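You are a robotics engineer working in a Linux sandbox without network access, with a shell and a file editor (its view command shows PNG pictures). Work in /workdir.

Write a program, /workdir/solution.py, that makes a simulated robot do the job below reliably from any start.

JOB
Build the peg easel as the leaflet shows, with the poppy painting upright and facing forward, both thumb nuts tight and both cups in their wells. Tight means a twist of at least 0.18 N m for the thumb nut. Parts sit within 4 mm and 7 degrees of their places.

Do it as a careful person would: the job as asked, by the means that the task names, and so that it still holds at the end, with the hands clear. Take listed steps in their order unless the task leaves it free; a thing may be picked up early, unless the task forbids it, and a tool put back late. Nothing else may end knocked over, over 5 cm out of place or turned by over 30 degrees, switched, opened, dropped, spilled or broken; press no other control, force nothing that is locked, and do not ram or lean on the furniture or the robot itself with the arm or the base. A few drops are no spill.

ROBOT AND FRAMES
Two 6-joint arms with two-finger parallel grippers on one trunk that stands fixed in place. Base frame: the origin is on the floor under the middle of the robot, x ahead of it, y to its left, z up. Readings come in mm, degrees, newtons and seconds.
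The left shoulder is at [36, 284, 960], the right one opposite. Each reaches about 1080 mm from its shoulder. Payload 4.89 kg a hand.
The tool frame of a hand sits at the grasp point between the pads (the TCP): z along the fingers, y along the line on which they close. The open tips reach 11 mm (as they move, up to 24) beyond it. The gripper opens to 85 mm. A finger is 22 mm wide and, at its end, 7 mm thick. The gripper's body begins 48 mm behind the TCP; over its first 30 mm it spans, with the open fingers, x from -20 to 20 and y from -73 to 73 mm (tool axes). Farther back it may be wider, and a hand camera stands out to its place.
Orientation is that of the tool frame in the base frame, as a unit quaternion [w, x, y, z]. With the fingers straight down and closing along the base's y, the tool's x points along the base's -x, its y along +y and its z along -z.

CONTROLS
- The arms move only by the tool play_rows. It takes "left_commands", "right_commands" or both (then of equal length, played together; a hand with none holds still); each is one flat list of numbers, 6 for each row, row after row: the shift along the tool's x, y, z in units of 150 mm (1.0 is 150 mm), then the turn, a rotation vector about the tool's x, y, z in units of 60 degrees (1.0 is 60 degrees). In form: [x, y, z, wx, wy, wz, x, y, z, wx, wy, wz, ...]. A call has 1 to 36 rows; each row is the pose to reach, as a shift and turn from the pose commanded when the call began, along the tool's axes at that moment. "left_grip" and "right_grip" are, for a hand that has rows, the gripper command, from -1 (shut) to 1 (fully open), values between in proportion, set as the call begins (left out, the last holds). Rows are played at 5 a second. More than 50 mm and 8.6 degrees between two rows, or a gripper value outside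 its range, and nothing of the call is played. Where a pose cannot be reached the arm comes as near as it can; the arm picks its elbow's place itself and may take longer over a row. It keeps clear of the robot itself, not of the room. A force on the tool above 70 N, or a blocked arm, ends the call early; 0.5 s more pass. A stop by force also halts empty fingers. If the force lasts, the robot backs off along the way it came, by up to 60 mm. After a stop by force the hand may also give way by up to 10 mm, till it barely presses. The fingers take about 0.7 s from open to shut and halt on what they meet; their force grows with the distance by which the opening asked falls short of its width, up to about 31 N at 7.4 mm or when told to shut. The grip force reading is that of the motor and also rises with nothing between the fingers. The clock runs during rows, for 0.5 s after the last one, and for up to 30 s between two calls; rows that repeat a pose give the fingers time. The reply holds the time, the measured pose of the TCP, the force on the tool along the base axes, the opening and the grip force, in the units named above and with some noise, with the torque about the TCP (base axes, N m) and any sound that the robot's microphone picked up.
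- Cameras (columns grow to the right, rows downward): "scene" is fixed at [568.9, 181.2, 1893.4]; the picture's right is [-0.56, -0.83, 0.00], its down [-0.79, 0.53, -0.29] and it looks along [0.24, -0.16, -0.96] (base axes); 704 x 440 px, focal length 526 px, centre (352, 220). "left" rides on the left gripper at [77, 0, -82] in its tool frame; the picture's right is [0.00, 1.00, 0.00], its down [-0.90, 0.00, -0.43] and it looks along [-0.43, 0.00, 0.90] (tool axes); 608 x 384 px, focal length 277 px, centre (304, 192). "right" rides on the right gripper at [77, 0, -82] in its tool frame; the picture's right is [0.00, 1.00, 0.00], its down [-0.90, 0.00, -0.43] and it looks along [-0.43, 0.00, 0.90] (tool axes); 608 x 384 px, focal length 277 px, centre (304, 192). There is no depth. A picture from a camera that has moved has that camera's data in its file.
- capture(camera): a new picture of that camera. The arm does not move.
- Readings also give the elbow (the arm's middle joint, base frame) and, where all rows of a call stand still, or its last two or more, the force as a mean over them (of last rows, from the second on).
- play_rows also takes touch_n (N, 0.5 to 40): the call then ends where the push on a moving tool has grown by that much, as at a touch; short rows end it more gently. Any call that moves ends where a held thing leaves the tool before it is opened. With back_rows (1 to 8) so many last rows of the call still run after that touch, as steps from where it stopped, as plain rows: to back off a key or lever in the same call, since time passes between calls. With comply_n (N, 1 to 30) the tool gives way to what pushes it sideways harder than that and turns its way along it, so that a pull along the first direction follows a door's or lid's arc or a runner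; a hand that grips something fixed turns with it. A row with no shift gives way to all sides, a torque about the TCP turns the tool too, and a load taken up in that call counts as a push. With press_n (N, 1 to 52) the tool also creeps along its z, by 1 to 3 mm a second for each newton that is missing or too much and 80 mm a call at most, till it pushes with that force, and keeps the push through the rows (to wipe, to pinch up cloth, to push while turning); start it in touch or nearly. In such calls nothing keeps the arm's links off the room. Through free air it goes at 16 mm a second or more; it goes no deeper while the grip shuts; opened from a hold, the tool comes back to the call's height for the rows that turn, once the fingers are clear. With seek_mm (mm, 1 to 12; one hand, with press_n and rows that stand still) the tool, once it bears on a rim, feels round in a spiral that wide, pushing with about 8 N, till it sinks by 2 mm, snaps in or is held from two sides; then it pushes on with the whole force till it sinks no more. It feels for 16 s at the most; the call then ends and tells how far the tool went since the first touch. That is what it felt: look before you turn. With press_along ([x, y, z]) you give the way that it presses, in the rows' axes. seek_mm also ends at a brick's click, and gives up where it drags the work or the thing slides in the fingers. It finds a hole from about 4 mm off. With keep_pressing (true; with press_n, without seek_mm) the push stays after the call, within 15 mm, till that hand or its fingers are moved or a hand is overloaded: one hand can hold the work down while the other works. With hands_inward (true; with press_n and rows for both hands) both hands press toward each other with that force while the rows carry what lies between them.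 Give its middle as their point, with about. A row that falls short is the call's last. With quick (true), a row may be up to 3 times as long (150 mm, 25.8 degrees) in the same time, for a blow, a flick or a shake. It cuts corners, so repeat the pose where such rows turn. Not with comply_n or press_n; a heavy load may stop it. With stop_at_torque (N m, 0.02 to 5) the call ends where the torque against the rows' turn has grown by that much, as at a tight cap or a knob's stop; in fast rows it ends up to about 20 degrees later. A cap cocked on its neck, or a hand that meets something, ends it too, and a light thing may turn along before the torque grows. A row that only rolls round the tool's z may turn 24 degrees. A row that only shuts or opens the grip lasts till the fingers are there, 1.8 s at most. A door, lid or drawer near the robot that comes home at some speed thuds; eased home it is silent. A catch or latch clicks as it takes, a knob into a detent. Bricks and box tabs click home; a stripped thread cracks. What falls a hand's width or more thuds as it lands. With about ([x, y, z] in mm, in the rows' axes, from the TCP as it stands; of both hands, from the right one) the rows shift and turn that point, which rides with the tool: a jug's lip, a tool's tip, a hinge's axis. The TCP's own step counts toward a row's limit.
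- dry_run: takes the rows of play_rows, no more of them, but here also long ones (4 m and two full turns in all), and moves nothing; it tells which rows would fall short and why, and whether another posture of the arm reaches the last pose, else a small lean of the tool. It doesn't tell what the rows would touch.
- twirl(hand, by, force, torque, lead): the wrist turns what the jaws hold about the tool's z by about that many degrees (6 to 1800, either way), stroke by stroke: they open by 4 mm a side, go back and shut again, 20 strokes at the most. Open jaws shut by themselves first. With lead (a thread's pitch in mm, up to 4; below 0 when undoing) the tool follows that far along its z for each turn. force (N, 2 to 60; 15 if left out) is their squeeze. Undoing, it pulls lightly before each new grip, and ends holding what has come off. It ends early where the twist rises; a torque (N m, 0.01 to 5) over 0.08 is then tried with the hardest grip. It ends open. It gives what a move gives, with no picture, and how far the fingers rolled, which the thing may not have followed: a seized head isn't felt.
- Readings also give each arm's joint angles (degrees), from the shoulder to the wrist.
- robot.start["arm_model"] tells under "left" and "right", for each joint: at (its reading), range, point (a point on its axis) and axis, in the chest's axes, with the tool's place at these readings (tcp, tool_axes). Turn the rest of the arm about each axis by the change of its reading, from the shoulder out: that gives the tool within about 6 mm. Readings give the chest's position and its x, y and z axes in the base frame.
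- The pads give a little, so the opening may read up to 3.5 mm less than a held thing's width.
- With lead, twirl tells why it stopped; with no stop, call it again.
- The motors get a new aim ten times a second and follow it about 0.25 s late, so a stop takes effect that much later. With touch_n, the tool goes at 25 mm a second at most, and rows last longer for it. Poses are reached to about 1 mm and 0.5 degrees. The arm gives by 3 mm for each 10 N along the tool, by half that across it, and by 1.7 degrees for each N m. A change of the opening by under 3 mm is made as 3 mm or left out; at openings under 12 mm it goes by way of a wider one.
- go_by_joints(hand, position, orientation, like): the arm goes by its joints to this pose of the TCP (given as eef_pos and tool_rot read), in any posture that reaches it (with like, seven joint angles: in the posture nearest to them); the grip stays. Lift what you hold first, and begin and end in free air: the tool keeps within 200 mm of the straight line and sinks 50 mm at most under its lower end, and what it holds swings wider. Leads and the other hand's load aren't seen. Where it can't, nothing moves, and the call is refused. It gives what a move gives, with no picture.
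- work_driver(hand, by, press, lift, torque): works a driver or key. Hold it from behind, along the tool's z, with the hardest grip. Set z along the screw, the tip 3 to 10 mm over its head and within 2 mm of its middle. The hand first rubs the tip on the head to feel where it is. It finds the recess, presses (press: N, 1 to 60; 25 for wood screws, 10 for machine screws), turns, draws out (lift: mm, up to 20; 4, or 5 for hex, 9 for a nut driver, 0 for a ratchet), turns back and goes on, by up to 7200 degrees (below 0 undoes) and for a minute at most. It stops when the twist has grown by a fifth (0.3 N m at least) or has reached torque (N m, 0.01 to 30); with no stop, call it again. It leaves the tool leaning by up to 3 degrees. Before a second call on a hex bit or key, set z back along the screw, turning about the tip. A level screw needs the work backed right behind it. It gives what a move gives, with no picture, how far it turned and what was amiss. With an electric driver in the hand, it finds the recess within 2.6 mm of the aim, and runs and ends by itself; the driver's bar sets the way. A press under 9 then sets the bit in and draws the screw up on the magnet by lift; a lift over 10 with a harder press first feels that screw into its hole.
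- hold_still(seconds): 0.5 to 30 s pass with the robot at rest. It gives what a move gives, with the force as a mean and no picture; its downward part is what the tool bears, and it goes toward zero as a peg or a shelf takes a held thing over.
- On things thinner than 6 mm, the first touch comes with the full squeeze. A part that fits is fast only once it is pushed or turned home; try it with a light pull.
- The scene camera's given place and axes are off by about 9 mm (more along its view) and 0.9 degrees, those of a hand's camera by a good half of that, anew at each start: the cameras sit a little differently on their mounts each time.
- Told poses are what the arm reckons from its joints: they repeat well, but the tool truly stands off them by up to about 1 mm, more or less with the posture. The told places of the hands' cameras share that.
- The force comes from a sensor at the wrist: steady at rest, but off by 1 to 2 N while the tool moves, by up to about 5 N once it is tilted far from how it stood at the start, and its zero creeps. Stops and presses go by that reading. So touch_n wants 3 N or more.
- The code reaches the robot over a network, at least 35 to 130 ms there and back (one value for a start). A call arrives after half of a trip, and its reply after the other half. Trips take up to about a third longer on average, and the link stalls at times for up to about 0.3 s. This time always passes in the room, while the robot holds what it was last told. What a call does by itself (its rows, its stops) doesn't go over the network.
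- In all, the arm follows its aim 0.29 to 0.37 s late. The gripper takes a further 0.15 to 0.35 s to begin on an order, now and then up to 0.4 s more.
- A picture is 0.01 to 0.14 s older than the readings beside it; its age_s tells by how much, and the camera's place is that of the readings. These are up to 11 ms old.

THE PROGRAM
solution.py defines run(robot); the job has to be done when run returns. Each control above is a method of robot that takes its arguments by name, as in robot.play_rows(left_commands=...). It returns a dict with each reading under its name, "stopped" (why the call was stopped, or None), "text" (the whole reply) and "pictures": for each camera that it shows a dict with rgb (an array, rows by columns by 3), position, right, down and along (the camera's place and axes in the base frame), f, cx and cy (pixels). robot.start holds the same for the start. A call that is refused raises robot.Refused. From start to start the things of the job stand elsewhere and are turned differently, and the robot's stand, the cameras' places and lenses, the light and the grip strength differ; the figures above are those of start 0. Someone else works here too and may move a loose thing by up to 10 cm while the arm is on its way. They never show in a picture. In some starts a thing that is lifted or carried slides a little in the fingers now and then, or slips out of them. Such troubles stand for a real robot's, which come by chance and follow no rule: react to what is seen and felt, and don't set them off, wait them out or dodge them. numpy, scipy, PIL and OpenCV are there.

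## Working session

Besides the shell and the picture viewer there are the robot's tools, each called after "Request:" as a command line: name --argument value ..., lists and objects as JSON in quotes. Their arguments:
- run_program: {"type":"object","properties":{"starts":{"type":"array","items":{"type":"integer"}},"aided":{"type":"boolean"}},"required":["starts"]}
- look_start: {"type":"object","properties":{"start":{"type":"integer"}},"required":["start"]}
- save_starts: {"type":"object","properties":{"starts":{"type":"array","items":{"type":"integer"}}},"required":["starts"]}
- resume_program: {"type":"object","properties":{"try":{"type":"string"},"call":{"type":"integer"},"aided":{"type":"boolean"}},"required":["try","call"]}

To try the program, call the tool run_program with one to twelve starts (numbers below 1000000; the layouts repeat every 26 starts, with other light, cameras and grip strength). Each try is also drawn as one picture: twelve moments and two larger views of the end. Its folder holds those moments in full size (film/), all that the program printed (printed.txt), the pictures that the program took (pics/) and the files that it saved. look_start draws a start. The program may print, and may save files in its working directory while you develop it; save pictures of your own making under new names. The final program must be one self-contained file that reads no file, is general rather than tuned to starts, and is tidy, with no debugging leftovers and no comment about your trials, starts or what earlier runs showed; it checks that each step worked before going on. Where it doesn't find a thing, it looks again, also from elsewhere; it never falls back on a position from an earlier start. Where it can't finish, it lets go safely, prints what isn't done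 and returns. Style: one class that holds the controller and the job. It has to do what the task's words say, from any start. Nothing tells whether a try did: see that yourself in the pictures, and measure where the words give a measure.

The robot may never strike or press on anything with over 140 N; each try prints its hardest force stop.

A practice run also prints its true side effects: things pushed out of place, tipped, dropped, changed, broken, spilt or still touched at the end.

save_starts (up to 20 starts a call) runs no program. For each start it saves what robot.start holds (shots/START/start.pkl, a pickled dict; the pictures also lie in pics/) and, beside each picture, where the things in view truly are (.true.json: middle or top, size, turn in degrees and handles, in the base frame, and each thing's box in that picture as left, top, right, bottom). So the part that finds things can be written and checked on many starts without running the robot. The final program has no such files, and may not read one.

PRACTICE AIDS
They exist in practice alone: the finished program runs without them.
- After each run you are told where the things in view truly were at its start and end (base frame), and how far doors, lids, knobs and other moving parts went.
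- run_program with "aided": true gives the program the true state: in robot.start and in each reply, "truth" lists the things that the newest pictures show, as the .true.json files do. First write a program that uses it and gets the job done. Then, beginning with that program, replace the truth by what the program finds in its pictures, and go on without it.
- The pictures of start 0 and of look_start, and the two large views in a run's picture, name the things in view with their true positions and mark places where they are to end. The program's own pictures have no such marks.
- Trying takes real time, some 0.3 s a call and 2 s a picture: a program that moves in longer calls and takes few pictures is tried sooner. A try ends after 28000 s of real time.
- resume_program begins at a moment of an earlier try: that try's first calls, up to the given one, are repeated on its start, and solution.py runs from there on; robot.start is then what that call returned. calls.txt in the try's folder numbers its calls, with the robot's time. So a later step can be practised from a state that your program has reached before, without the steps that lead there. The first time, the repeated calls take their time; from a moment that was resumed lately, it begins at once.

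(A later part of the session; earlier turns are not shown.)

```bash
cd /workdir && cat src/75_mount.py src/77_nut.py
```

```text
    # ------------------------------------------------------------ mounting

    def fit_easel(self, pictures, part=None):
        """Fits the base, its uprights and a held or just mounted part to pictures; the first one sets the frame."""
        base = self.base
        base.pose = frame(np.r_[base.pose[:2, 3], self.table.height], UP, base.pose[:3, 1] * [1, 1, 0])
        unknowns = [self.freedom(base, [3, 3, 0.7, 0.2, 0.2, 1.5])]
        for picture in pictures:
            picture.error = EYE
        unknowns += [self.unknown(vars(p), "error", [1.2, 1.2, 1.2, 0.15, 0.15, 0.15]) for p in pictures[1:]]
        for upright in self.all_of(UPRIGHT):
            if upright.seat is not None and upright is not part:
                upright.seat = upright.meant
                unknowns.append(self.freedom(upright, [0.1, 0.1, 0.4, 0.3, 0.4, 0.3],
                                             upright.seat @ shift(z=SOCKET_DEPTH / 2)))
        if part:
            unknowns.append(self.grip_freedom(part, pictures) if part.seat is None else self.freedom(part, [1, 1, 3, 1, 1, 1]))
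        self.fit(pictures, unknowns, (5, 3, 2, 1.5, 1.2))

    def check_easel(self, pictures):
        share, points = self.agreement(pictures, self.base)
        if points > 40 and share < 0.55:
            raise Setback("the easel is not where it was")

    def observe(self, side, earlier=(), afresh=True):
        """Looks with both hands at the easel and at the part in the hand of side."""
        self.check_hold(side)
        thing = self.held[side]
        pictures = [self.capture(side), self.capture(OTHER[side])]
        if self.in_sight(pictures[1], self.cloud(thing), thing).mean() < 0.05:
            pictures.pop()
        pictures += earlier
        if afresh:
            self.fit_easel(pictures)
            if self.agreement(pictures, self.base)[0] < 0.55:
                self.fit(pictures, [self.freedom(self.base, [8, 8, 0.1, 0.1, 0.1, 4])], (4, 3, 2), slack=14)
            self.fit_grip(side, pictures[:1] if thing.model is CUP else pictures)
        self.fit_easel(pictures, thing)
        self.check_easel(pictures)
        return pictures

    def watch(self, side, task, earlier=()):
        """Brings the free hand's camera to where it sees a held part meet its place; tells whether it could."""
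        thing, other = self.held[side], OTHER[side]
        height = min(task.tight + 4, self.height_left(side, task))
        coming = [self.approach(task, task.twin, thing.grip, h) for h in (height, max(height - 25, 0))]
        points = np.vstack([carry(coming[0] @ thing.grip, ring(15, 8)[0] + mouth - depth * UP)
                            for mouth in task.mouths for depth in task.depths])
        eyes = [carry(self.aim[side], LENS[:3, 3])] + [picture.told[:3, 3] for picture in earlier]
        thing.pose = coming[0] @ thing.grip
        pose = self.vantage(other, points, 160 + 30 * len(task.mouths), task.slants, eyes, coming=coming)
        thing.pose = self.aim[side] @ thing.grip
        if pose is not None:
            self.travel(other, pose, gap=85)
        return pose is not None

    def way(self, task):
        return self.base.pose[:3, :3] @ task.way

    def offsets(self, task, pose):
        """How far a part at pose is from its seat along its way, and how its mouths stand off that way."""
        off = carry(pose, task.mouths) - carry(self.base.pose @ self.seat_of(task, task.twin), task.mouths)
        heights = -off @ self.way(task)
        return heights.mean(), off + np.outer(heights, self.way(task))

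    def height_left(self, side, task):
        return self.offsets(task, self.aim[side] @ self.held[side].grip)[0]

    def run_up(self, side, task, height):
        """The joints lag a little behind their aims, so a part always arrives the way that it is to go on."""
        poses = [self.approach(task, task.twin, self.held[side].grip, height + h) for h in (8, 8, 6, 4, 2, 0)]
        self.line(side, poses[0], step=10)
        self.play(side, poses)

    def align(self, side, task):
        """Lines a held part up just short of where it fits tightly, by what the cameras show of both."""
        thing = self.held[side]
        self.watch(side, task)
        earlier = self.observe(side)[1:]
        for attempt in range(1, 6):
            self.run_up(side, task, task.tight + 4)
            if attempt == 1 and not self.watch(side, task, earlier):
                earlier = []
            self.observe(side, earlier, afresh=attempt == 1)
            misses = self.offsets(task, thing.pose)[1]
            miss = max(length(misses.mean(0)), 0.5 * length(misses).max())
            turned = apart(self.base.pose @ self.seat_of(task, task.twin), thing.pose)[1]
            if miss < task.play + 0.1 * attempt and turned < 0.7 + 0.1 * attempt:
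                break

    def advance(self, side, task, height, force, step=3):
        """Moves a held part on along its way till it is height mm short of its seat or meets this force."""
        thing, free = self.held[side], self.force(side)
        aside = self.offsets(task, self.aim[side] @ thing.grip)[1].mean(0)
        goal = shift(*aside) @ self.approach(task, task.twin, thing.grip, height)
        if not self.line(side, goal, step=step, touch_n=force):
            self.ease(side, free)
        self.check_hold(side)

    def press(self, side, task, force, **options):
        along, free = self.aim[side][:3, :3].T @ self.way(task), self.force(side)
        self.play(side, [self.aim[side]] * 4, press_n=force, press_along=along.tolist(), **options)
        self.ease(side, free)
        self.check_hold(side)

    def withdraw(self, side, task):
        """Draws a held part off the easel, the way it came."""
        height, misses = self.offsets(task, self.aim[side] @ self.held[side].grip)
        if height < task.entry + 12 and length(misses).max() < 30:
            self.line(side, shift(*self.way(task) * (height - task.entry - 14)) @ self.aim[side], step=6)

    def dab(self, side, task):
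        """Tries a small part on its place with light touches, ever farther round its aim; tells whether it went in."""
        thing = self.held[side]
        bottom = self.stop_short(task, thing.grip, thing.width) - 3
        across = frame(np.zeros(3), self.way(task), [0, 1, 0])
        for k in range(20):
            aside = shift(*carry(across @ turn("z", 137.5 * k), [0.45 * np.sqrt(k), 0, 0]))
            self.play(side, [aside @ self.approach(task, task.twin, thing.grip, task.tight + h) for h in (8, 8, 5, 3)])
            self.line(side, aside @ self.approach(task, task.twin, thing.grip, bottom), step=1.5, touch_n=4)
            self.check_hold(side)
            if self.height_left(side, task) < task.tight - 4:
                return True
        return False

    def enter(self, side, task, feel):
        """Gets a lined-up part past its mouth, pressing it on or feeling round if it catches; tells whether it is in."""
        if task.model is NUT or task.model is CUP:
            return self.dab(side, task)
        inside = task.tight - 3.5
        self.advance(side, task, inside - 3, 5, step=1.5)
        self.observe(side)
        if self.height_left(side, task) > inside and task.model is not PEG:
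            self.press(side, task, 8, **({"seek_mm": 3} if feel else {}))
            self.observe(side)
        return self.height_left(side, task) < inside

    def slide_home(self, side, task):
        """Moves a part that is past its mouth on to its seat."""
        thing = self.held[side]
        short = self.stop_short(task, thing.grip, thing.width)
        for attempt in range(4 * (self.height_left(side, task) > short + 1.5)):
            if task.model is PEG:
                self.advance(side, task, short or -1, 4)
                self.observe(side)
            else:
                self.advance(side, task, short - 3, 6 + 5 * attempt)
            if self.height_left(side, task) < short + 2:
                return
            if task.model is not PEG:
                self.press(side, task, 9 + 4 * attempt, comply_n=2)
                self.observe(side)
                if self.height_left(side, task) < short + 2:
                    return

    def release(self, side, task, height):
        """Books the part in a hand as mounted, height mm short of its seat."""
        thing, self.held[side] = self.held[side], None
        thing.meant, thing.seat = task.seat @ task.twin, self.seat_of(task, task.twin, height)
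        task.part = thing

    def bring(self, task):
        """Fetches a part, unless a hand holds it already, and carries it to its place; gives the hand."""
        side = next((s for s in SIDES if self.held[s]), None) or self.fetch(task)
        thing = self.held[side]
        cost, twin = self.seat_option(side, thing, task, thing.grip, thing.width)
        if cost == np.inf:
            raise Setback(f"the {thing.model.name} sits badly in the fingers")
        task.twin = twin
        self.travel(side, self.approach(task, twin, thing.grip, task.entry + 20))
        self.measure_grip(side)
        return side

    def take_hold_again(self, task, pictures):
        """Grasps a part that sits on the easel but is not home; gives the hand."""
        thing, plans = task.part, []
        for side, grasp in product(SIDES, thing.model.grasps):
            grip = inverse(grasp.pose)
            cost, twin = self.seat_option(side, thing, task, grip, grasp.width)
            if cost < np.inf:
                plans.append(Record(cost=cost + grasp.cost + self.stop_short(task, grip, grasp.width), side=side, twin=twin,
                                    grasp=grasp, opening=grasp.width + 10, pose=self.where(thing) @ inverse(task.twin) @ twin))
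        if not plans:
            raise Setback(f"no grasp can reach the {thing.model.name} on the easel")
        plan = min(plans, key=lambda option: option.cost)
        thing.seat, task.twin = thing.seat @ inverse(task.twin) @ plan.twin, plan.twin
        thing.meant = task.seat @ plan.twin
        self.grasp(thing, plan, pictures)
        task.part = None
        self.watch(plan.side, task)
        self.observe(plan.side)
        return plan.side

    def push_home(self, task):
        """Taps a peg that sits in its hole the rest of the way with the shut fingers; one long push would wedge it."""
        thing = task.part
        height = self.offsets(task, self.where(thing))[0]
        grips = [inverse(pinch([0, 0, PEG_HEAD], tilt, 0)[0].pose) for tilt in (0, 15)]
        plans = [(*self.seat_option(side, thing, task, grip, 0), side, grip) for side in SIDES for grip in grips]
        cost, twin, side, grip = min(plans, key=lambda plan: plan[0])
        if cost == np.inf:
            raise Setback("no hand can reach the peg on the easel")
        before = self.approach(task, twin, grip, task.entry + 15)
        self.travel(side, before, gap=0)
        if not self.line(side, self.approach(task, twin, grip, height + 3), step=5, touch_n=4):
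            self.play(side, [self.approach(task, twin, grip, h + back)
                             for h in np.arange(height - 2, -3.5, -2) for back in (0, 0, 0, 4, 4, 4)])
        self.line(side, before, step=12)
        thing.seat = self.seat_of(task, task.twin)

    def fit_seat(self, task, pictures):
        """Fits how a part sits on the easel, trying all heights at which it may have stuck; tells its likeness."""
        thing, tries = task.part, []
        self.fit_easel(pictures, thing)
        for height in [None, 0, 4, 8, 13, task.tight, task.entry]:
            if height is not None:
                thing.seat = self.seat_of(task, task.twin, height)
                self.fit(pictures, [self.freedom(thing, [2, 2, 3, 2, 2, 2])], (4, 3, 2, 1.5), slack=5)
            tries.append((self.likeness(pictures, thing), len(tries), thing.seat))
        likeness, _, thing.seat = max(tries)
        if thing.model.round:
            thing.seat = frame(thing.seat[:3, 3], thing.seat[:3, 2], thing.meant[:3, 1])
        return likeness

    def examine(self, task):
        """Looks at a part that was left on the easel and fits how it sits; gives the pictures, or None if it is gone."""
        thing, pictures = task.part, []
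        pose, start = self.where(thing), thing.seat
        points = carry(pose, thing.model.cloud[::2])
        points = points[self.room_for_eyes(points, thing)]
        for side in sorted(SIDES, key=lambda s: -SIDES[s] * (pose[1, 3] - self.base.pose[1, 3] + 1)):
            pictures += self.look_at(side, points, 180 + 0.7 * thing.model.radius, 2, (35, 55, 70), thing)
            if pictures and self.fit_seat(task, pictures) > 0.85 * thing.model.enough:
                if self.agreement(pictures, self.base)[0] > 0.55:
                    return pictures
            thing.seat = start
        return None

    def room_for_eyes(self, points, thing):
        """Which points of a mounted part lie outside the other parts."""
        return np.min([distances(points, self.where(t) @ place, half, is_rod) for t in self.family(self.base)
                       if t is not thing for place, half, is_rod in t.model.solids], axis=0) > 0.5

    def is_home(self, task):
        thing = task.part
        height, misses = self.offsets(task, self.where(thing))
        leaning = angle(thing.seat[:3, 2], thing.meant[:3, 2])
        return -4 < height < 2.4 and length(misses).max() < 2.6 and leaning < 6 and (task.fast or task.model is not NUT)

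    def install(self, task):
        """Mounts one part and makes sure that it sits."""
        for _ in range(6):
            if task.part:
                pictures = self.examine(task)
                if pictures is None:
                    thing, task.part = task.part, None
                    self.lose(thing)
                    raise Setback(f"the {task.model.name} is not on the easel")
                if self.is_home(task):
                    return
                if task.model is PEG:
                    self.push_home(task)
                    continue
                if task.model is NUT and self.offsets(task, self.where(task.part))[0] < THREAD_LENGTH + 3:
                    self.tighten(task, pictures)
                    continue
                side = self.take_hold_again(task, pictures)
            else:
                side = self.bring(task)
            thing = self.held[side]
            for attempt in range(4):
                height, misses = self.offsets(task, thing.pose)
                if height < task.tight - 3.5 and length(misses).max() < 2.6:
                    break
                if attempt == 3:
                    raise Setback(f"the {thing.model.name} does not go in")
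                self.withdraw(side, task)
                self.align(side, task)
                if self.enter(side, task, feel=attempt > 0):
                    break
            self.slide_home(side, task)
            self.release(side, task, max(self.height_left(side, task), 0))
            self.draw_back(side, thing.width + 10)
        raise Setback(f"the {task.model.name} does not go home")

    # ------------------------------------------------------------ thumb nuts

    def wrist_roll(self, side, pose):
        """The last joint's angle at a pose, counted so that turning a nut on lowers it."""
        return SIDES[side] * self.solve_joints(side, pose)[0][5]

    def stroke(self, side, goal, gap, sink=0.0, **options):
        """Sets the fingers and rolls the wrist to the angle goal, sinking by sink mm; tells why it stopped, if it did."""
        degrees = self.wrist_roll(side, self.aim[side]) - goal
        shares = np.linspace(0, 1, 1 + int(np.ceil(abs(degrees) / 23.9)))
        rows = np.outer(shares, [0, 0, sink / 150, 0, 0, degrees / 60])
        options.update({side + "_commands": rows.ravel().tolist(), side + "_grip": gap / 42.5 - 1})
        stopped = self.call("play_rows", **options)["stopped"]
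        self.aim[side] = self.tool(side) if stopped else self.aim[side] @ shift(z=sink) @ turn("z", degrees)
        return stopped

    def ledge_pose(self):
        return self.base.pose @ self.seat_of(next(task for task in self.tasks if task.model is LEDGE), EYE)

    def choose_hands(self, task):
        """A hand that can turn a nut all the way round, and a grasp by which the other one holds the ledge meanwhile."""
        plans, rolls = [], [turn("z", roll) for roll in range(0, 360, 45)]
        for side, end, tilt in product(SIDES, (1, -1), (45, 53, 61)):
            tool = self.approach(task, EYE, inverse(NUT_GRASP), 0)
            twin = turn("z", -self.wrist_roll(side, tool))
            tool = self.approach(task, twin, inverse(NUT_GRASP), 0)
            cost = self.strain(side, [tool, tool @ shift(z=-55)], NUT_OPENING, [task.part])
            for grasp in pinch([87 * end, 0, 5], tilt * end, 54):
                path = [self.ledge_pose() @ grasp.pose @ shift(z=-back) for back in (0, 30, 60)]
                room = min(self.between(self.body(side, tool @ roll, NUT_OPENING), self.other_arm(side, pose))
                           for roll in rolls for pose in path[::2])
                if room > 15:
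                    strain = self.strain(OTHER[side], path, LEDGE_OPENING, self.all_of(LEDGE))
                    plans.append(Record(cost=cost + strain + 40 / room - tilt / 30, side=side, twin=twin, end=end, grasp=grasp))
        plan = min((plan for plan in plans if plan.cost < np.inf), key=lambda plan: plan.cost, default=None)
        if plan is None:
            raise Setback("the hands cannot reach the nut and the ledge at once")
        return plan

    def run_down(self, side, height):
        """Turns a nut that is height mm short of its seat till the twist rises twice in a row; tells whether it did."""
        stops, rolled = 0, 0.0
        while not stops and rolled < 360 * (THREAD_LENGTH + 2) / THREAD_PITCH:
            sink = min(2 * STROKE / 360 * THREAD_PITCH, height)
            stops = int(bool(self.stroke(side, -STROKE, 21, sink, stop_at_torque=0.12)))
            if not stops:
                self.stroke(side, STROKE, NUT_OPENING)
            height, rolled = height - sink, rolled + 2 * STROKE
        for _ in range(4):
            reply = self.call("twirl", hand=side, by=360, force=15, torque=NUT_TORQUE, lead=THREAD_PITCH * (height > 1))
            self.aim[side] = self.tool(side)
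            height -= reply["fingers rolled"] / 360 * THREAD_PITCH
            stops = stops + 1 if "twist" in (reply["stopped"] or "") and (reply["fingers rolled"] < 45 or not stops) else 0
            if stops == 2:
                return True
        return False

    def lift_ledge(self, side, hold, end, steps):
        """Moves the end of the ledge that a hand holds; steps give the shift toward the uprights and the lift."""
        pivot = self.ledge_pose() @ shift(95 * end, 0, 10)
        self.play(side, [pivot @ shift(0, back, lift) @ turn("y", 0.6 * lift * end) @ inverse(pivot) @ hold
                         for back, lift in steps for _ in range(3)])

    def tighten(self, task, pictures):
        """Tightens a nut that sits on its stud.

        The other hand holds the ledge, so that the light easel cannot turn along, and lifts it off the pegs, which
        work their way out under its weight while the easel is handled. At the end it walks the peg beside it back in,
        by setting the ledge on it, pushing it toward the upright and lifting it again.
        """
        plan, nut = self.choose_hands(task), task.part
        side, helper = plan.side, OTHER[plan.side]
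        height = float(np.clip(self.offsets(task, self.where(nut))[0], 0, THREAD_LENGTH))
        waiting = self.ledge_pose() @ plan.grasp.pose @ shift(z=-60)
        self.park_other(helper)
        self.travel(helper, waiting, gap=LEDGE_OPENING)
        self.travel(side, self.approach(task, plan.twin, inverse(NUT_GRASP), 55), gap=NUT_OPENING)
        if apart(self.aim[helper], waiting)[0] > 5:
            raise Setback("the arms block each other")
        latest = [self.capture(side), self.capture(helper)]
        self.fit_easel(latest + pictures, nut)
        self.check_easel(latest)
        hold = self.ledge_pose() @ plan.grasp.pose
        try:
            for hand, goal in ((helper, hold), (side, self.approach(task, plan.twin, inverse(NUT_GRASP), height))):
                self.line(hand, goal @ shift(z=-22))
                if self.line(hand, goal, step=5, touch_n=6) and apart(self.tool(hand), goal)[0] > 2.5:
                    raise Setback("the fingers met something at the easel")
            self.stroke(side, STROKE, NUT_OPENING)
            self.set_gap(helper, 0)
            if abs(self.gap(helper) - 53) > 5:
                raise Setback("the fingers missed the ledge")
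            self.lift_ledge(helper, hold, plan.end, [(0, 2)])
            task.fast = self.run_down(side, height)
            nut.seat = self.seat_of(task, task.twin)
            self.lift_ledge(helper, hold, plan.end, [(-1.5, 2), (-1.5, -0.2), (1.5, -0.2), (1.5, 2)] * 8 + [(0, 2), (0, 0)])
        finally:
            self.set_gap(side, NUT_OPENING)
            self.draw_back(helper, LEDGE_OPENING)
            self.draw_back(side, NUT_OPENING)
```

```bash
cd /workdir && cat src/80_job.py src/40_find.py
```

```text
    # ------------------------------------------------------------ the job

    def task(self, model, seat, entry, tight=None, play=0.4, mouths=((0, 0, 0),), hosts=(), way=-MAST[:3, 2],
             slants=STEEP):
        """A part's seat on the base and how it gets there.

        The part goes along way; entry and tight tell how far before the seat it first meets the easel and where its
        mouths (points of the part) have to be right within play. hosts are the sides of the uprights that take it.
        """
        return Record(model=model, seat=seat, entry=entry, tight=tight or entry, play=play, hosts=hosts, way=way,
                      mouths=np.array(mouths, float), slants=slants, depths=(2, 16) if slants is LEVEL else (2,),
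                      yaw=-90 if model is UPRIGHT or model is PEG else 90, twin=EYE, part=None, fast=False, done=False)

    def leaflet(self):
        """The tasks in the order of the leaflet."""
        feet, both = MAST @ shift(z=-SOCKET_DEPTH), (-1, 1)

        def pair(y, z):
            return [(-60, y, z), (60, y, z)]

        return ([self.task(UPRIGHT, feet @ shift(-60 * sign), SOCKET_DEPTH) for sign in both]
                + [self.task(PEG, feet @ shift(-60 * sign, -8, 56) @ turn("x", 90), 26, mouths=[(0, 0, -26)],
                             hosts=[-sign], way=MAST[:3, 1]) for sign in both]
                + [self.task(LEDGE, feet @ shift(0, -11, 63.5), 206.5, 176.5, 0.5, pair(11, 0), both, slants=LEVEL),
                   self.task(PAINTING, feet @ shift(0, -17, 83.5), 15, 10, 0.7, pair(0, 0)),
                   self.task(HOLDER, feet @ shift(0, -11, 204.5), 65.5, 26.5, 0.6, pair(11, 9), both, slants=LEVEL),
                   self.task(RAIL, feet @ shift(z=240), 30, 30, 0.6, pair(0, 0), both, slants=LEVEL)]
                + [self.task(NUT, feet @ shift(60 * sign, 0, 256), 14, hosts=[sign], slants=LEVEL) for sign in both]
                + [self.task(CUP, shift(45 * sign, -78.5, 20), 10, way=-UP) for sign in both])

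    def stand(self, task):
        """Where the base is worked on: between the boards, near the table's edge and away from the next long part.

        With its front away from the robot, it is turned a little so that the nearer arm gets round to the wells.
        """
        x = np.clip(EASY_REACH, self.table.near + 118, self.table.near + 148)
        y = np.mean([board.pose[1, 3] for board in self.all_of(BOARD)])
        yaw = task.yaw + 1.5 * np.degrees(np.arctan2(y, x)) * (task.yaw > 0)
        aside = 25 * np.sign(y - self.middle(self.all_of(UPRIGHT if task.yaw < 0 else LEDGE)[0])[1])
        places = []
        for ahead, left in product(np.arange(0, max(FULL_REACH - x, 1), 10), range(-40, 41, 4)):
            pose = shift(x + ahead, y + left, self.table.height) @ turn("z", yaw)
            room = self.room_among(self.base_at(pose), self.family(self.base), 10)
            places.append((2 * ahead + abs(left - aside) - 20 * room, len(places), pose))
        return min(places)[2]

    def let_go(self, task, keep):
        """Frees the hands, unless keep lets one hold on to its part."""
        for side in SIDES:
            thing, self.aim[side] = self.held[side], self.tool(side)
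            if not thing:
                continue
            if thing is self.base:
                flat = frame(np.r_[thing.pose[:2, 3], self.table.height], UP, thing.pose[:3, 1] * [1, 1, 0])
                if self.still_holds(side):
                    self.set_down(side, flat)
                else:
                    self.draw_back(side, thing.width + 12)
                thing.pose = flat
            elif self.still_holds(side):
                self.withdraw(side, task)
                if not keep:
                    self.put_away(side)
            else:
                height, misses = self.offsets(task, thing.pose)
                if height < task.entry + 30 and length(misses).max() < 8:
                    self.release(side, task, 0.0)
                else:
                    self.lose(thing)
                self.draw_back(side, thing.width + 12)

    def recover(self, task, keep):
        """After a setback: frees the hands and looks where things are."""
        self.let_go(task, keep)
        for side in SIDES:
            if not self.held[side]:
                self.park(side)
        self.inspect(self.base, self.free_hand(self.base))
        while self.lost:
            self.find_again(self.lost[-1])
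            self.lost.pop()

    def review(self):
        """Looks the easel over, and takes up again the tasks whose parts are no longer in place."""
        tasks = [task for task in self.tasks if task.done]
        if not tasks:
            return
        points = self.cloud(self.base)[::6]
        pictures = [picture for side in SIDES for picture in self.look_at(side, points, 340, 1, (35, 50))]
        self.fit_easel(pictures)
        for task in tasks:
            thing = task.part
            shown = max([self.in_sight(p, carry(self.where(thing), thing.model.cloud), thing).mean() for p in pictures] + [0])
            if shown > 0.5 and self.likeness(pictures, thing) < 0.6 * thing.model.enough:
                task.done = bool(self.examine(task)) and self.is_home(task)

    def do(self, task):
        """Sets the base right for a task and mounts its part, unless an earlier task turns out to need doing again."""
        if task.yaw != self.yaw or apart(self.base.pose, self.site)[0] > 35:
            self.set_base(task)
        if self.next_task() is task:
            self.install(task)
            task.done = True

    def set_base(self, task):
        """Brings the base to its stand, laying aside what is in its way."""
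        self.let_go(task, keep=False)
        self.yaw = None
        for _ in range(4):
            self.site = self.stand(task)
            if self.move_base(self.site):
                self.site, self.yaw = self.base.pose, task.yaw
                return self.review()
            self.make_room()
        raise Setback("the base cannot be carried to its place")

    def next_task(self):
        """The first task that is open, unless other kinds of parts have been built over its place."""
        tasks = self.tasks[[task.done for task in self.tasks].index(False):] if self.undone() else []
        return tasks[0] if tasks and all(t.model is tasks[0].model for t in tasks if t.done) else None

    def undone(self):
        return [task.model.name for task in self.tasks if not task.done]

    def persist(self, step, task):
        """Does a step, and does it again after each setback."""
        for attempt in range(8):
            try:
                self.doubt = min(max(attempt - 1, 0), 3)
                if attempt:
                    self.recover(task, keep=attempt % 2)
                return step(task)
            except TROUBLES as trouble:
                print(f"Setback: {trouble}.")
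        raise Setback("too many setbacks")

    def build(self):
        self.take_stock()
        for _ in range(2 * len(self.tasks)):
            task = self.next_task()
            if task is None:
                break
            self.persist(self.do, task)
            if not self.undone():
                self.persist(lambda _: self.review(), task)

    def run(self):
        for step in (self.build, lambda: self.let_go(self.next_task(), keep=False), *(lambda s=s: self.park(s) for s in SIDES)):
            try:
                step()
            except TROUBLES as trouble:
                print(f"Cannot go on: {trouble}.")
        print("Not done: " + ", ".join(self.undone()) if self.undone() else "The easel is built.")


def run(robot):
    EaselBuilder(robot).run()
    # ------------------------------------------------------------ finding things

    def new_thing(self, model, pose):
        return Record(model=model, pose=pose, grip=None, seat=None)

    def all_of(self, model):
        return [thing for thing in self.things if thing.model is model]

    def is_held(self, thing):
        return any(thing is held for held in self.held.values())

    def middle(self, thing):
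        return carry(self.where(thing), thing.model.middle)

    def from_above(self, picture, name, grid, height):
        """A layer of a picture as seen from straight above at this height, and how well it is seen."""
        lens = self.lens(picture)
        points = np.dstack([*grid, np.full(grid[0].shape, height)])
        pixels, depth = project(picture, lens, points)
        size = np.array(picture.rgb.shape[1::-1])
        u, v = np.int32(np.clip(pixels, 0, size - 1)).transpose(2, 0, 1)
        known = (depth > 30) & ((pixels > 2) & (pixels < size - 3)).all(-1) & (self.layer(picture, "fingers")[v, u] == 0)
        if name == "metal":
            known &= self.layer(picture, "backdrop")[v, u] == 0
        weight = known * np.clip((lens[2, 3] - height) / length(points - lens[:3, 3]) - 0.45, 0, 0.4)
        return sample(cv2.GaussianBlur(self.layer(picture, name), (0, 0), 0.8), pixels), np.float32(weight)

    def grid(self, window, cell):
        (x0, y0), (x1, y1) = window
        return np.meshgrid(np.arange(x0, x1, cell), np.arange(y0, y1, cell), indexing="ij")

    def slopes_from_above(self, pictures, colour, grid, height):
        """The mean direction of the edges at a height; doubled angles for colours of no fixed contrast."""
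        total, weights = 0, 0.15
        for picture in pictures:
            image, weight = self.from_above(picture, colour, grid, height)
            slope = np.gradient(cv2.GaussianBlur(image, (0, 0), 0.7))
            slope = slope[0] + 1j * slope[1]
            slope /= np.abs(slope) + 10
            total = total + (slope ** 2 if colour == "canvas" else -slope) * weight
            weights = weights + weight
        return np.complex64(total / weights)

    def outline_guesses(self, model, rest, pictures, window, count):
        """Poses at which a model's outline from above suits the pictures."""
        cell = 3.0
        pad = int(model.radius / cell) + 3
        grid = self.grid(np.array(window) + [[-pad * cell], [pad * cell]], cell)
        points, _, out, kinds = outline(model, carry(inverse(rest), [0, 0, 9000]), 1e5)
        points, out = carry(rest, points), unit(out @ rest[:3, :3].T * [1, 1, 0])
        keep = (kinds > 0) & (length(out) > 0.5) & (points[:, 2] > 3)
        keep &= (kinds == 2) | (np.arange(len(kinds)) % 3 == 0)
        spots, normals = (a[keep, 0] + 1j * a[keep, 1] for a in (points, out))
        floor = self.table.height + (0 if model is BASE or model is BOARD else 4)
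        levels = floor + 8 * np.round(points[keep, 2] / 8 + 0.01)
        slopes = {level: self.slopes_from_above(pictures, model.colour, grid, level) for level in set(levels)}
        rows, columns = np.array(grid[0].shape) - 2 * pad
        power = 2 if model.colour == "canvas" else 1
        found = []
        for yaw in range(0, 360, 3):
            rotation = np.exp(1j * np.radians(yaw))
            score = np.zeros((rows, columns), np.complex64)
            for spot, normal, level in zip(spots * rotation / cell, (normals * rotation) ** -power, levels):
                i, j = round(spot.real) + pad, round(spot.imag) + pad
                score += slopes[level][i:i + rows, j:j + columns] * np.complex64(normal)
            score = np.ascontiguousarray(score.real)
            cells = np.argwhere(score >= cv2.dilate(score, np.ones((7, 7), np.uint8)))
            for i, j in cells[np.argsort(-score[tuple(cells.T)])[:4 * count]]:
                found.append((score[i, j], grid[0][i + pad, j + pad], grid[1][i + pad, j + pad], yaw))
        chosen = []
        for _, x, y, yaw in sorted(found, reverse=True)[:60 * count]:
            pose = shift(x, y, floor) @ turn("z", yaw) @ rest
            same = [c for c in chosen if length(carry(c, model.middle) - carry(pose, model.middle)) < 15]
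            if len(chosen) < count and len(same) < 3 and all(apart(pose, c)[1] > 50 for c in same):
                if not self.crowded(self.new_thing(model, pose)):
                    chosen.append(pose)
        return chosen

    def rays(self, pictures, thing):
        """Sight lines through a thing and its surroundings, with how much of the thing's colour each one shows."""
        model = thing.model
        disc = np.indices((27, 27, 1)).reshape(3, -1).T / 13 - [1, 1, 0]
        disc = disc[length(disc) <= 1] * (model.radius + 5)
        rows = [np.zeros((0, 8))]
        for view, picture in enumerate(pictures):
            lens, pose = self.lens(picture), self.pose_in(picture, thing)
            middle = carry(pose, model.middle)
            points = carry(frame(middle, middle - lens[:3, 3], lens[:3, 1]), disc)
            points = points[self.in_sight(picture, points, thing, border=1)]
            if model is CUP and len(points):
                points = points[sample(self.layer(picture, "backdrop"), project(picture, lens, points[None])[0])[0] < 0.5]
            if len(points) > 40 and length(middle - lens[:3, 3]) < 460:
                tints = sample(self.layer(picture, model.colour), project(picture, lens, points[None])[0])[0]
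                since = self.where(thing) @ inverse(pose)
                rows.append(np.c_[carry(since, points), np.tile(np.r_[carry(since, lens[:3, 3]), view], (len(points), 1)),
                                  np.clip(tints, 0, 1)])
        rows = np.vstack(rows)
        return Record(points=rows[:, :3], eyes=rows[:, 3:6], views=rows[:, 6], tints=rows[:, 7])

    def covered(self, rays, model, pose):
        """Which sight lines would show the colour of a model at pose."""
        back = inverse(pose)
        ends, eyes = carry(back, 2 * rays.points - rays.eyes), carry(back, rays.eyes)
        if model is CUP:
            return gleaming(ends, eyes, back[:3, 2])
        return np.any([hidden(ends, eyes, place, half + 0.5, True) for place, half in model.rods], axis=0)

    def overlap(self, rays, model, pose):
        """How well the silhouettes of a model at pose and its colour cover each other, from 0 to 1."""
        covered = self.covered(rays, model, pose)
        return covered @ rays.tints / (np.maximum(covered, rays.tints).sum() + 10)

    def centred(self, rays, model, pose):
        """The pose shifted so that the model's silhouettes are centred on the patches of its colour."""
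        covered, stiffness, pull = self.covered(rays, model, pose), np.eye(3), np.zeros(3)
        for view in np.unique(rays.views):
            seen, meant = rays.tints * (rays.views == view), covered * (rays.views == view)
            if min(seen.sum(), meant.sum()) > 5:
                sight = unit(seen @ (rays.points - rays.eyes))
                across = seen.sum() * (np.eye(3) - np.outer(sight, sight))
                stiffness += across
                pull += across @ ((seen / seen.sum() - meant / meant.sum()) @ rays.points)
        return shift(*np.linalg.solve(stiffness, pull)) @ pose

    def spots(self, colour, pictures, window, count):
        """Points at which the pictures agree on a patch of a colour; on the easel they may lie at any height."""
        grid = self.grid(window, 3.0)
        on_easel = length(np.dstack(grid) - self.base.pose[:2, 3]) < 140
        tallest = self.cloud(self.base)[:, 2].max() + 20 if on_easel.any() else 0
        heights, votes = np.arange(self.table.height + 12, max(tallest, self.table.height + 60), 21), []
        for level, height in enumerate(heights):
            views = [self.from_above(picture, colour, grid, height) for picture in pictures]
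            vote = sum(image * weight for image, weight in views) / (0.2 + sum(weight for _, weight in views))
            votes.append(blobs(cv2.GaussianBlur(vote, (0, 0), 1.8), 10) * (on_easel | (level < 3)))
        score = np.max(votes, axis=0)
        cells = np.argwhere((score >= cv2.dilate(score, np.ones((15, 15), np.uint8))) & (score > 0.05))
        return [np.array([grid[0][i, j], grid[1][i, j], heights[np.argmax([vote[i, j] for vote in votes])]])
                for i, j in cells[np.argsort(-score[tuple(cells.T)])[:count]]]

    def spot_guesses(self, model, pictures, window, count):
        """Poses at which a small coloured part covers spots of its colour."""
        axes = [turn("z", a) @ turn("y", b) for b, step in ((0, 360), (180, 360), (90, 20), (45, 30), (135, 45))
                for a in range(0, 360, step)]
        into, out, poses = shift(*model.middle), shift(*-model.middle), []
        for spot in self.spots(model.colour, pictures, window, count):
            start = shift(*spot) @ shift(z=-13 * (model is CUP)) @ out
            for _ in range(3):
                rays = self.rays(pictures, self.new_thing(model, start))
                start = self.centred(rays, model, start)
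            tries = [self.centred(rays, model, self.centred(rays, model, start @ into @ axis @ out)) for axis in axes]
            poses += [pose for pose in tries[:1] if self.overlap(rays, model, pose) > 0.5]
            for pose in sorted(tries, key=lambda pose: -self.overlap(rays, model, pose))[:4 + 4 * (model is CUP)]:
                best = self.overlap(rays, model, pose)
                for size in np.linspace(1, 0.2, 60 if best > 0.3 else 0):
                    other = pose @ into @ twist(self.random.normal(size=6) * size * [1, 1, 1, 8, 8, 0]) @ out
                    share = self.overlap(rays, model, other)
                    if share > best:
                        best, pose = share, other
                if best > 0.3:
                    poses.append(pose)
        return poses

    def crowded(self, thing):
        """Whether a thing would lie inside another one."""
        model = thing.model
        points, bulk = carry(thing.pose, 0.8 * model.cloud + 0.2 * model.middle), model.solids[0][0][:3, 3]
        others = [t for t in self.things if t is not thing and (t.model is BOARD) == (model is BOARD)
                  and {t.model.name, model.name} != {PEG.name, BLOCK.name}]
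        if any(t.model is model and length(carry(self.where(t), bulk) - carry(thing.pose, bulk)) < 13 for t in others):
            return True
        depth = np.min([distances(points, self.where(t) @ place, half, is_rod)
                        for t in others for place, half, is_rod in t.model.solids] + [np.ones(len(points))], axis=0)
        return (depth < 0).mean() > 0.3 or depth.min() < -6

    def colours_at(self, pictures, thing, points):
        """The colours of those points of a thing that the pictures show."""
        colours = [np.zeros((0, 3))]
        for picture in pictures:
            pose, lens = self.pose_in(picture, thing), self.lens(picture)
            world = carry(pose, points)
            seen = self.in_sight(picture, world, thing)
            seen &= ~np.any([hidden(points, carry(inverse(pose), lens[:3, 3]), *s) for s in thing.model.solids], axis=0)
            if seen.any():
                colours.append(sample(self.layer(picture, "colours"), project(picture, lens, world[None, seen])[0])[0])
        return np.vstack(colours)

    def likeness(self, pictures, thing):
        """How well the pictures bear out a thing's pose, from 0 to 1, by its edges and its colours."""
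        model = thing.model
        share = self.agreement(pictures, thing)[0]
        if model is PAINTING:
            front, back = (self.colours_at(pictures, thing, np.array(list(product(range(-75, 76, 15), [y], (22, 32)))))
                           @ [0, 1, -1.35] > 0 for y in (-8, 8))
            return share * (0.5 + front.sum() + (~back).sum()) / (1 + len(front) + len(back))
        if model.round and not (model is CUP and self.is_held(thing)):
            pose = self.where(thing)
            overturned = model is CUP and pose[2, 2] < -0.6
            return 0.4 * share + 0.6 * self.overlap(self.rays(pictures, thing), model, pose) - 0.04 * overturned
        return share

    def settle(self, pictures, thing, rough=False):
        """Fits the pose of a thing that rests somewhere, and tells its likeness."""
        lean = 20 if thing.model.round else 0.05 if thing.model is BASE or thing.model is BOARD else 3
        rise, before = 0.5 if thing.model is BASE or thing.model is BOARD else 4, self.where(thing)
        self.fit(pictures, [self.freedom(thing, [6, 6, rise, lean, lean, max(lean, 4)])],
                 (5, 4, 3, 2, 1.5) if rough else (3, 2, 1.5), slack=5 if rough else 0)
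        if thing.model.round and thing.seat is None:
            thing.pose = frame(thing.pose[:3, 3], thing.pose[:3, 2], before[:3, 1])
        return self.likeness(pictures, thing)

    def unstick(self, pictures, thing, likeness):
        """Fits a thing again in case it has caught on the wrong edges: turned over if its ends look alike, and
        from poses nearby if it just falls short."""
        model, start, starts = thing.model, thing.pose, []
        if model is CUP or model is NUT:
            starts += [start @ shift(z=2 * model.middle[2] + extra) @ DOWN for extra in (0, 5)[:1 + (model is NUT)]]
        if 0.7 * model.enough < likeness < model.enough + 0.05:
            starts += [shift(*hop) @ start for hop in ring(5, 6)[0]]
        tries = [(likeness, 0, start)]
        for thing.pose in starts:
            tries.append((self.settle(pictures, thing), -len(tries), thing.pose))
        likeness, _, thing.pose = max(tries)
        return likeness

    def search(self, model, pictures, window, rests, count=5):
        """Candidates for things of a model, with their likeness, the best first."""
        if model.round:
            poses = self.spot_guesses(model, pictures, window, count)
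        else:
            poses = [pose for rest in rests for pose in self.outline_guesses(model, rest, pictures, window, count)]
        things = [self.new_thing(model, pose) for pose in poses]
        found = sorted(((self.settle(pictures, thing, rough=not model.round), thing) for thing in things), key=lambda f: -f[0])
        found = [(self.unstick(pictures, thing, likeness) if rank < 3 or model.round and likeness > model.enough else likeness,
                  thing) for rank, (likeness, thing) in enumerate(found)]
        return sorted((f for f in found if self.is_on_table(f[1])), key=lambda f: -f[0])

    def is_on_table(self, thing):
        lowest = carry(thing.pose, thing.model.cloud)[:, 2].min()
        return lowest > self.table.height - 4 and self.middle(thing)[0] > (self.table.near or 0) - 2
```

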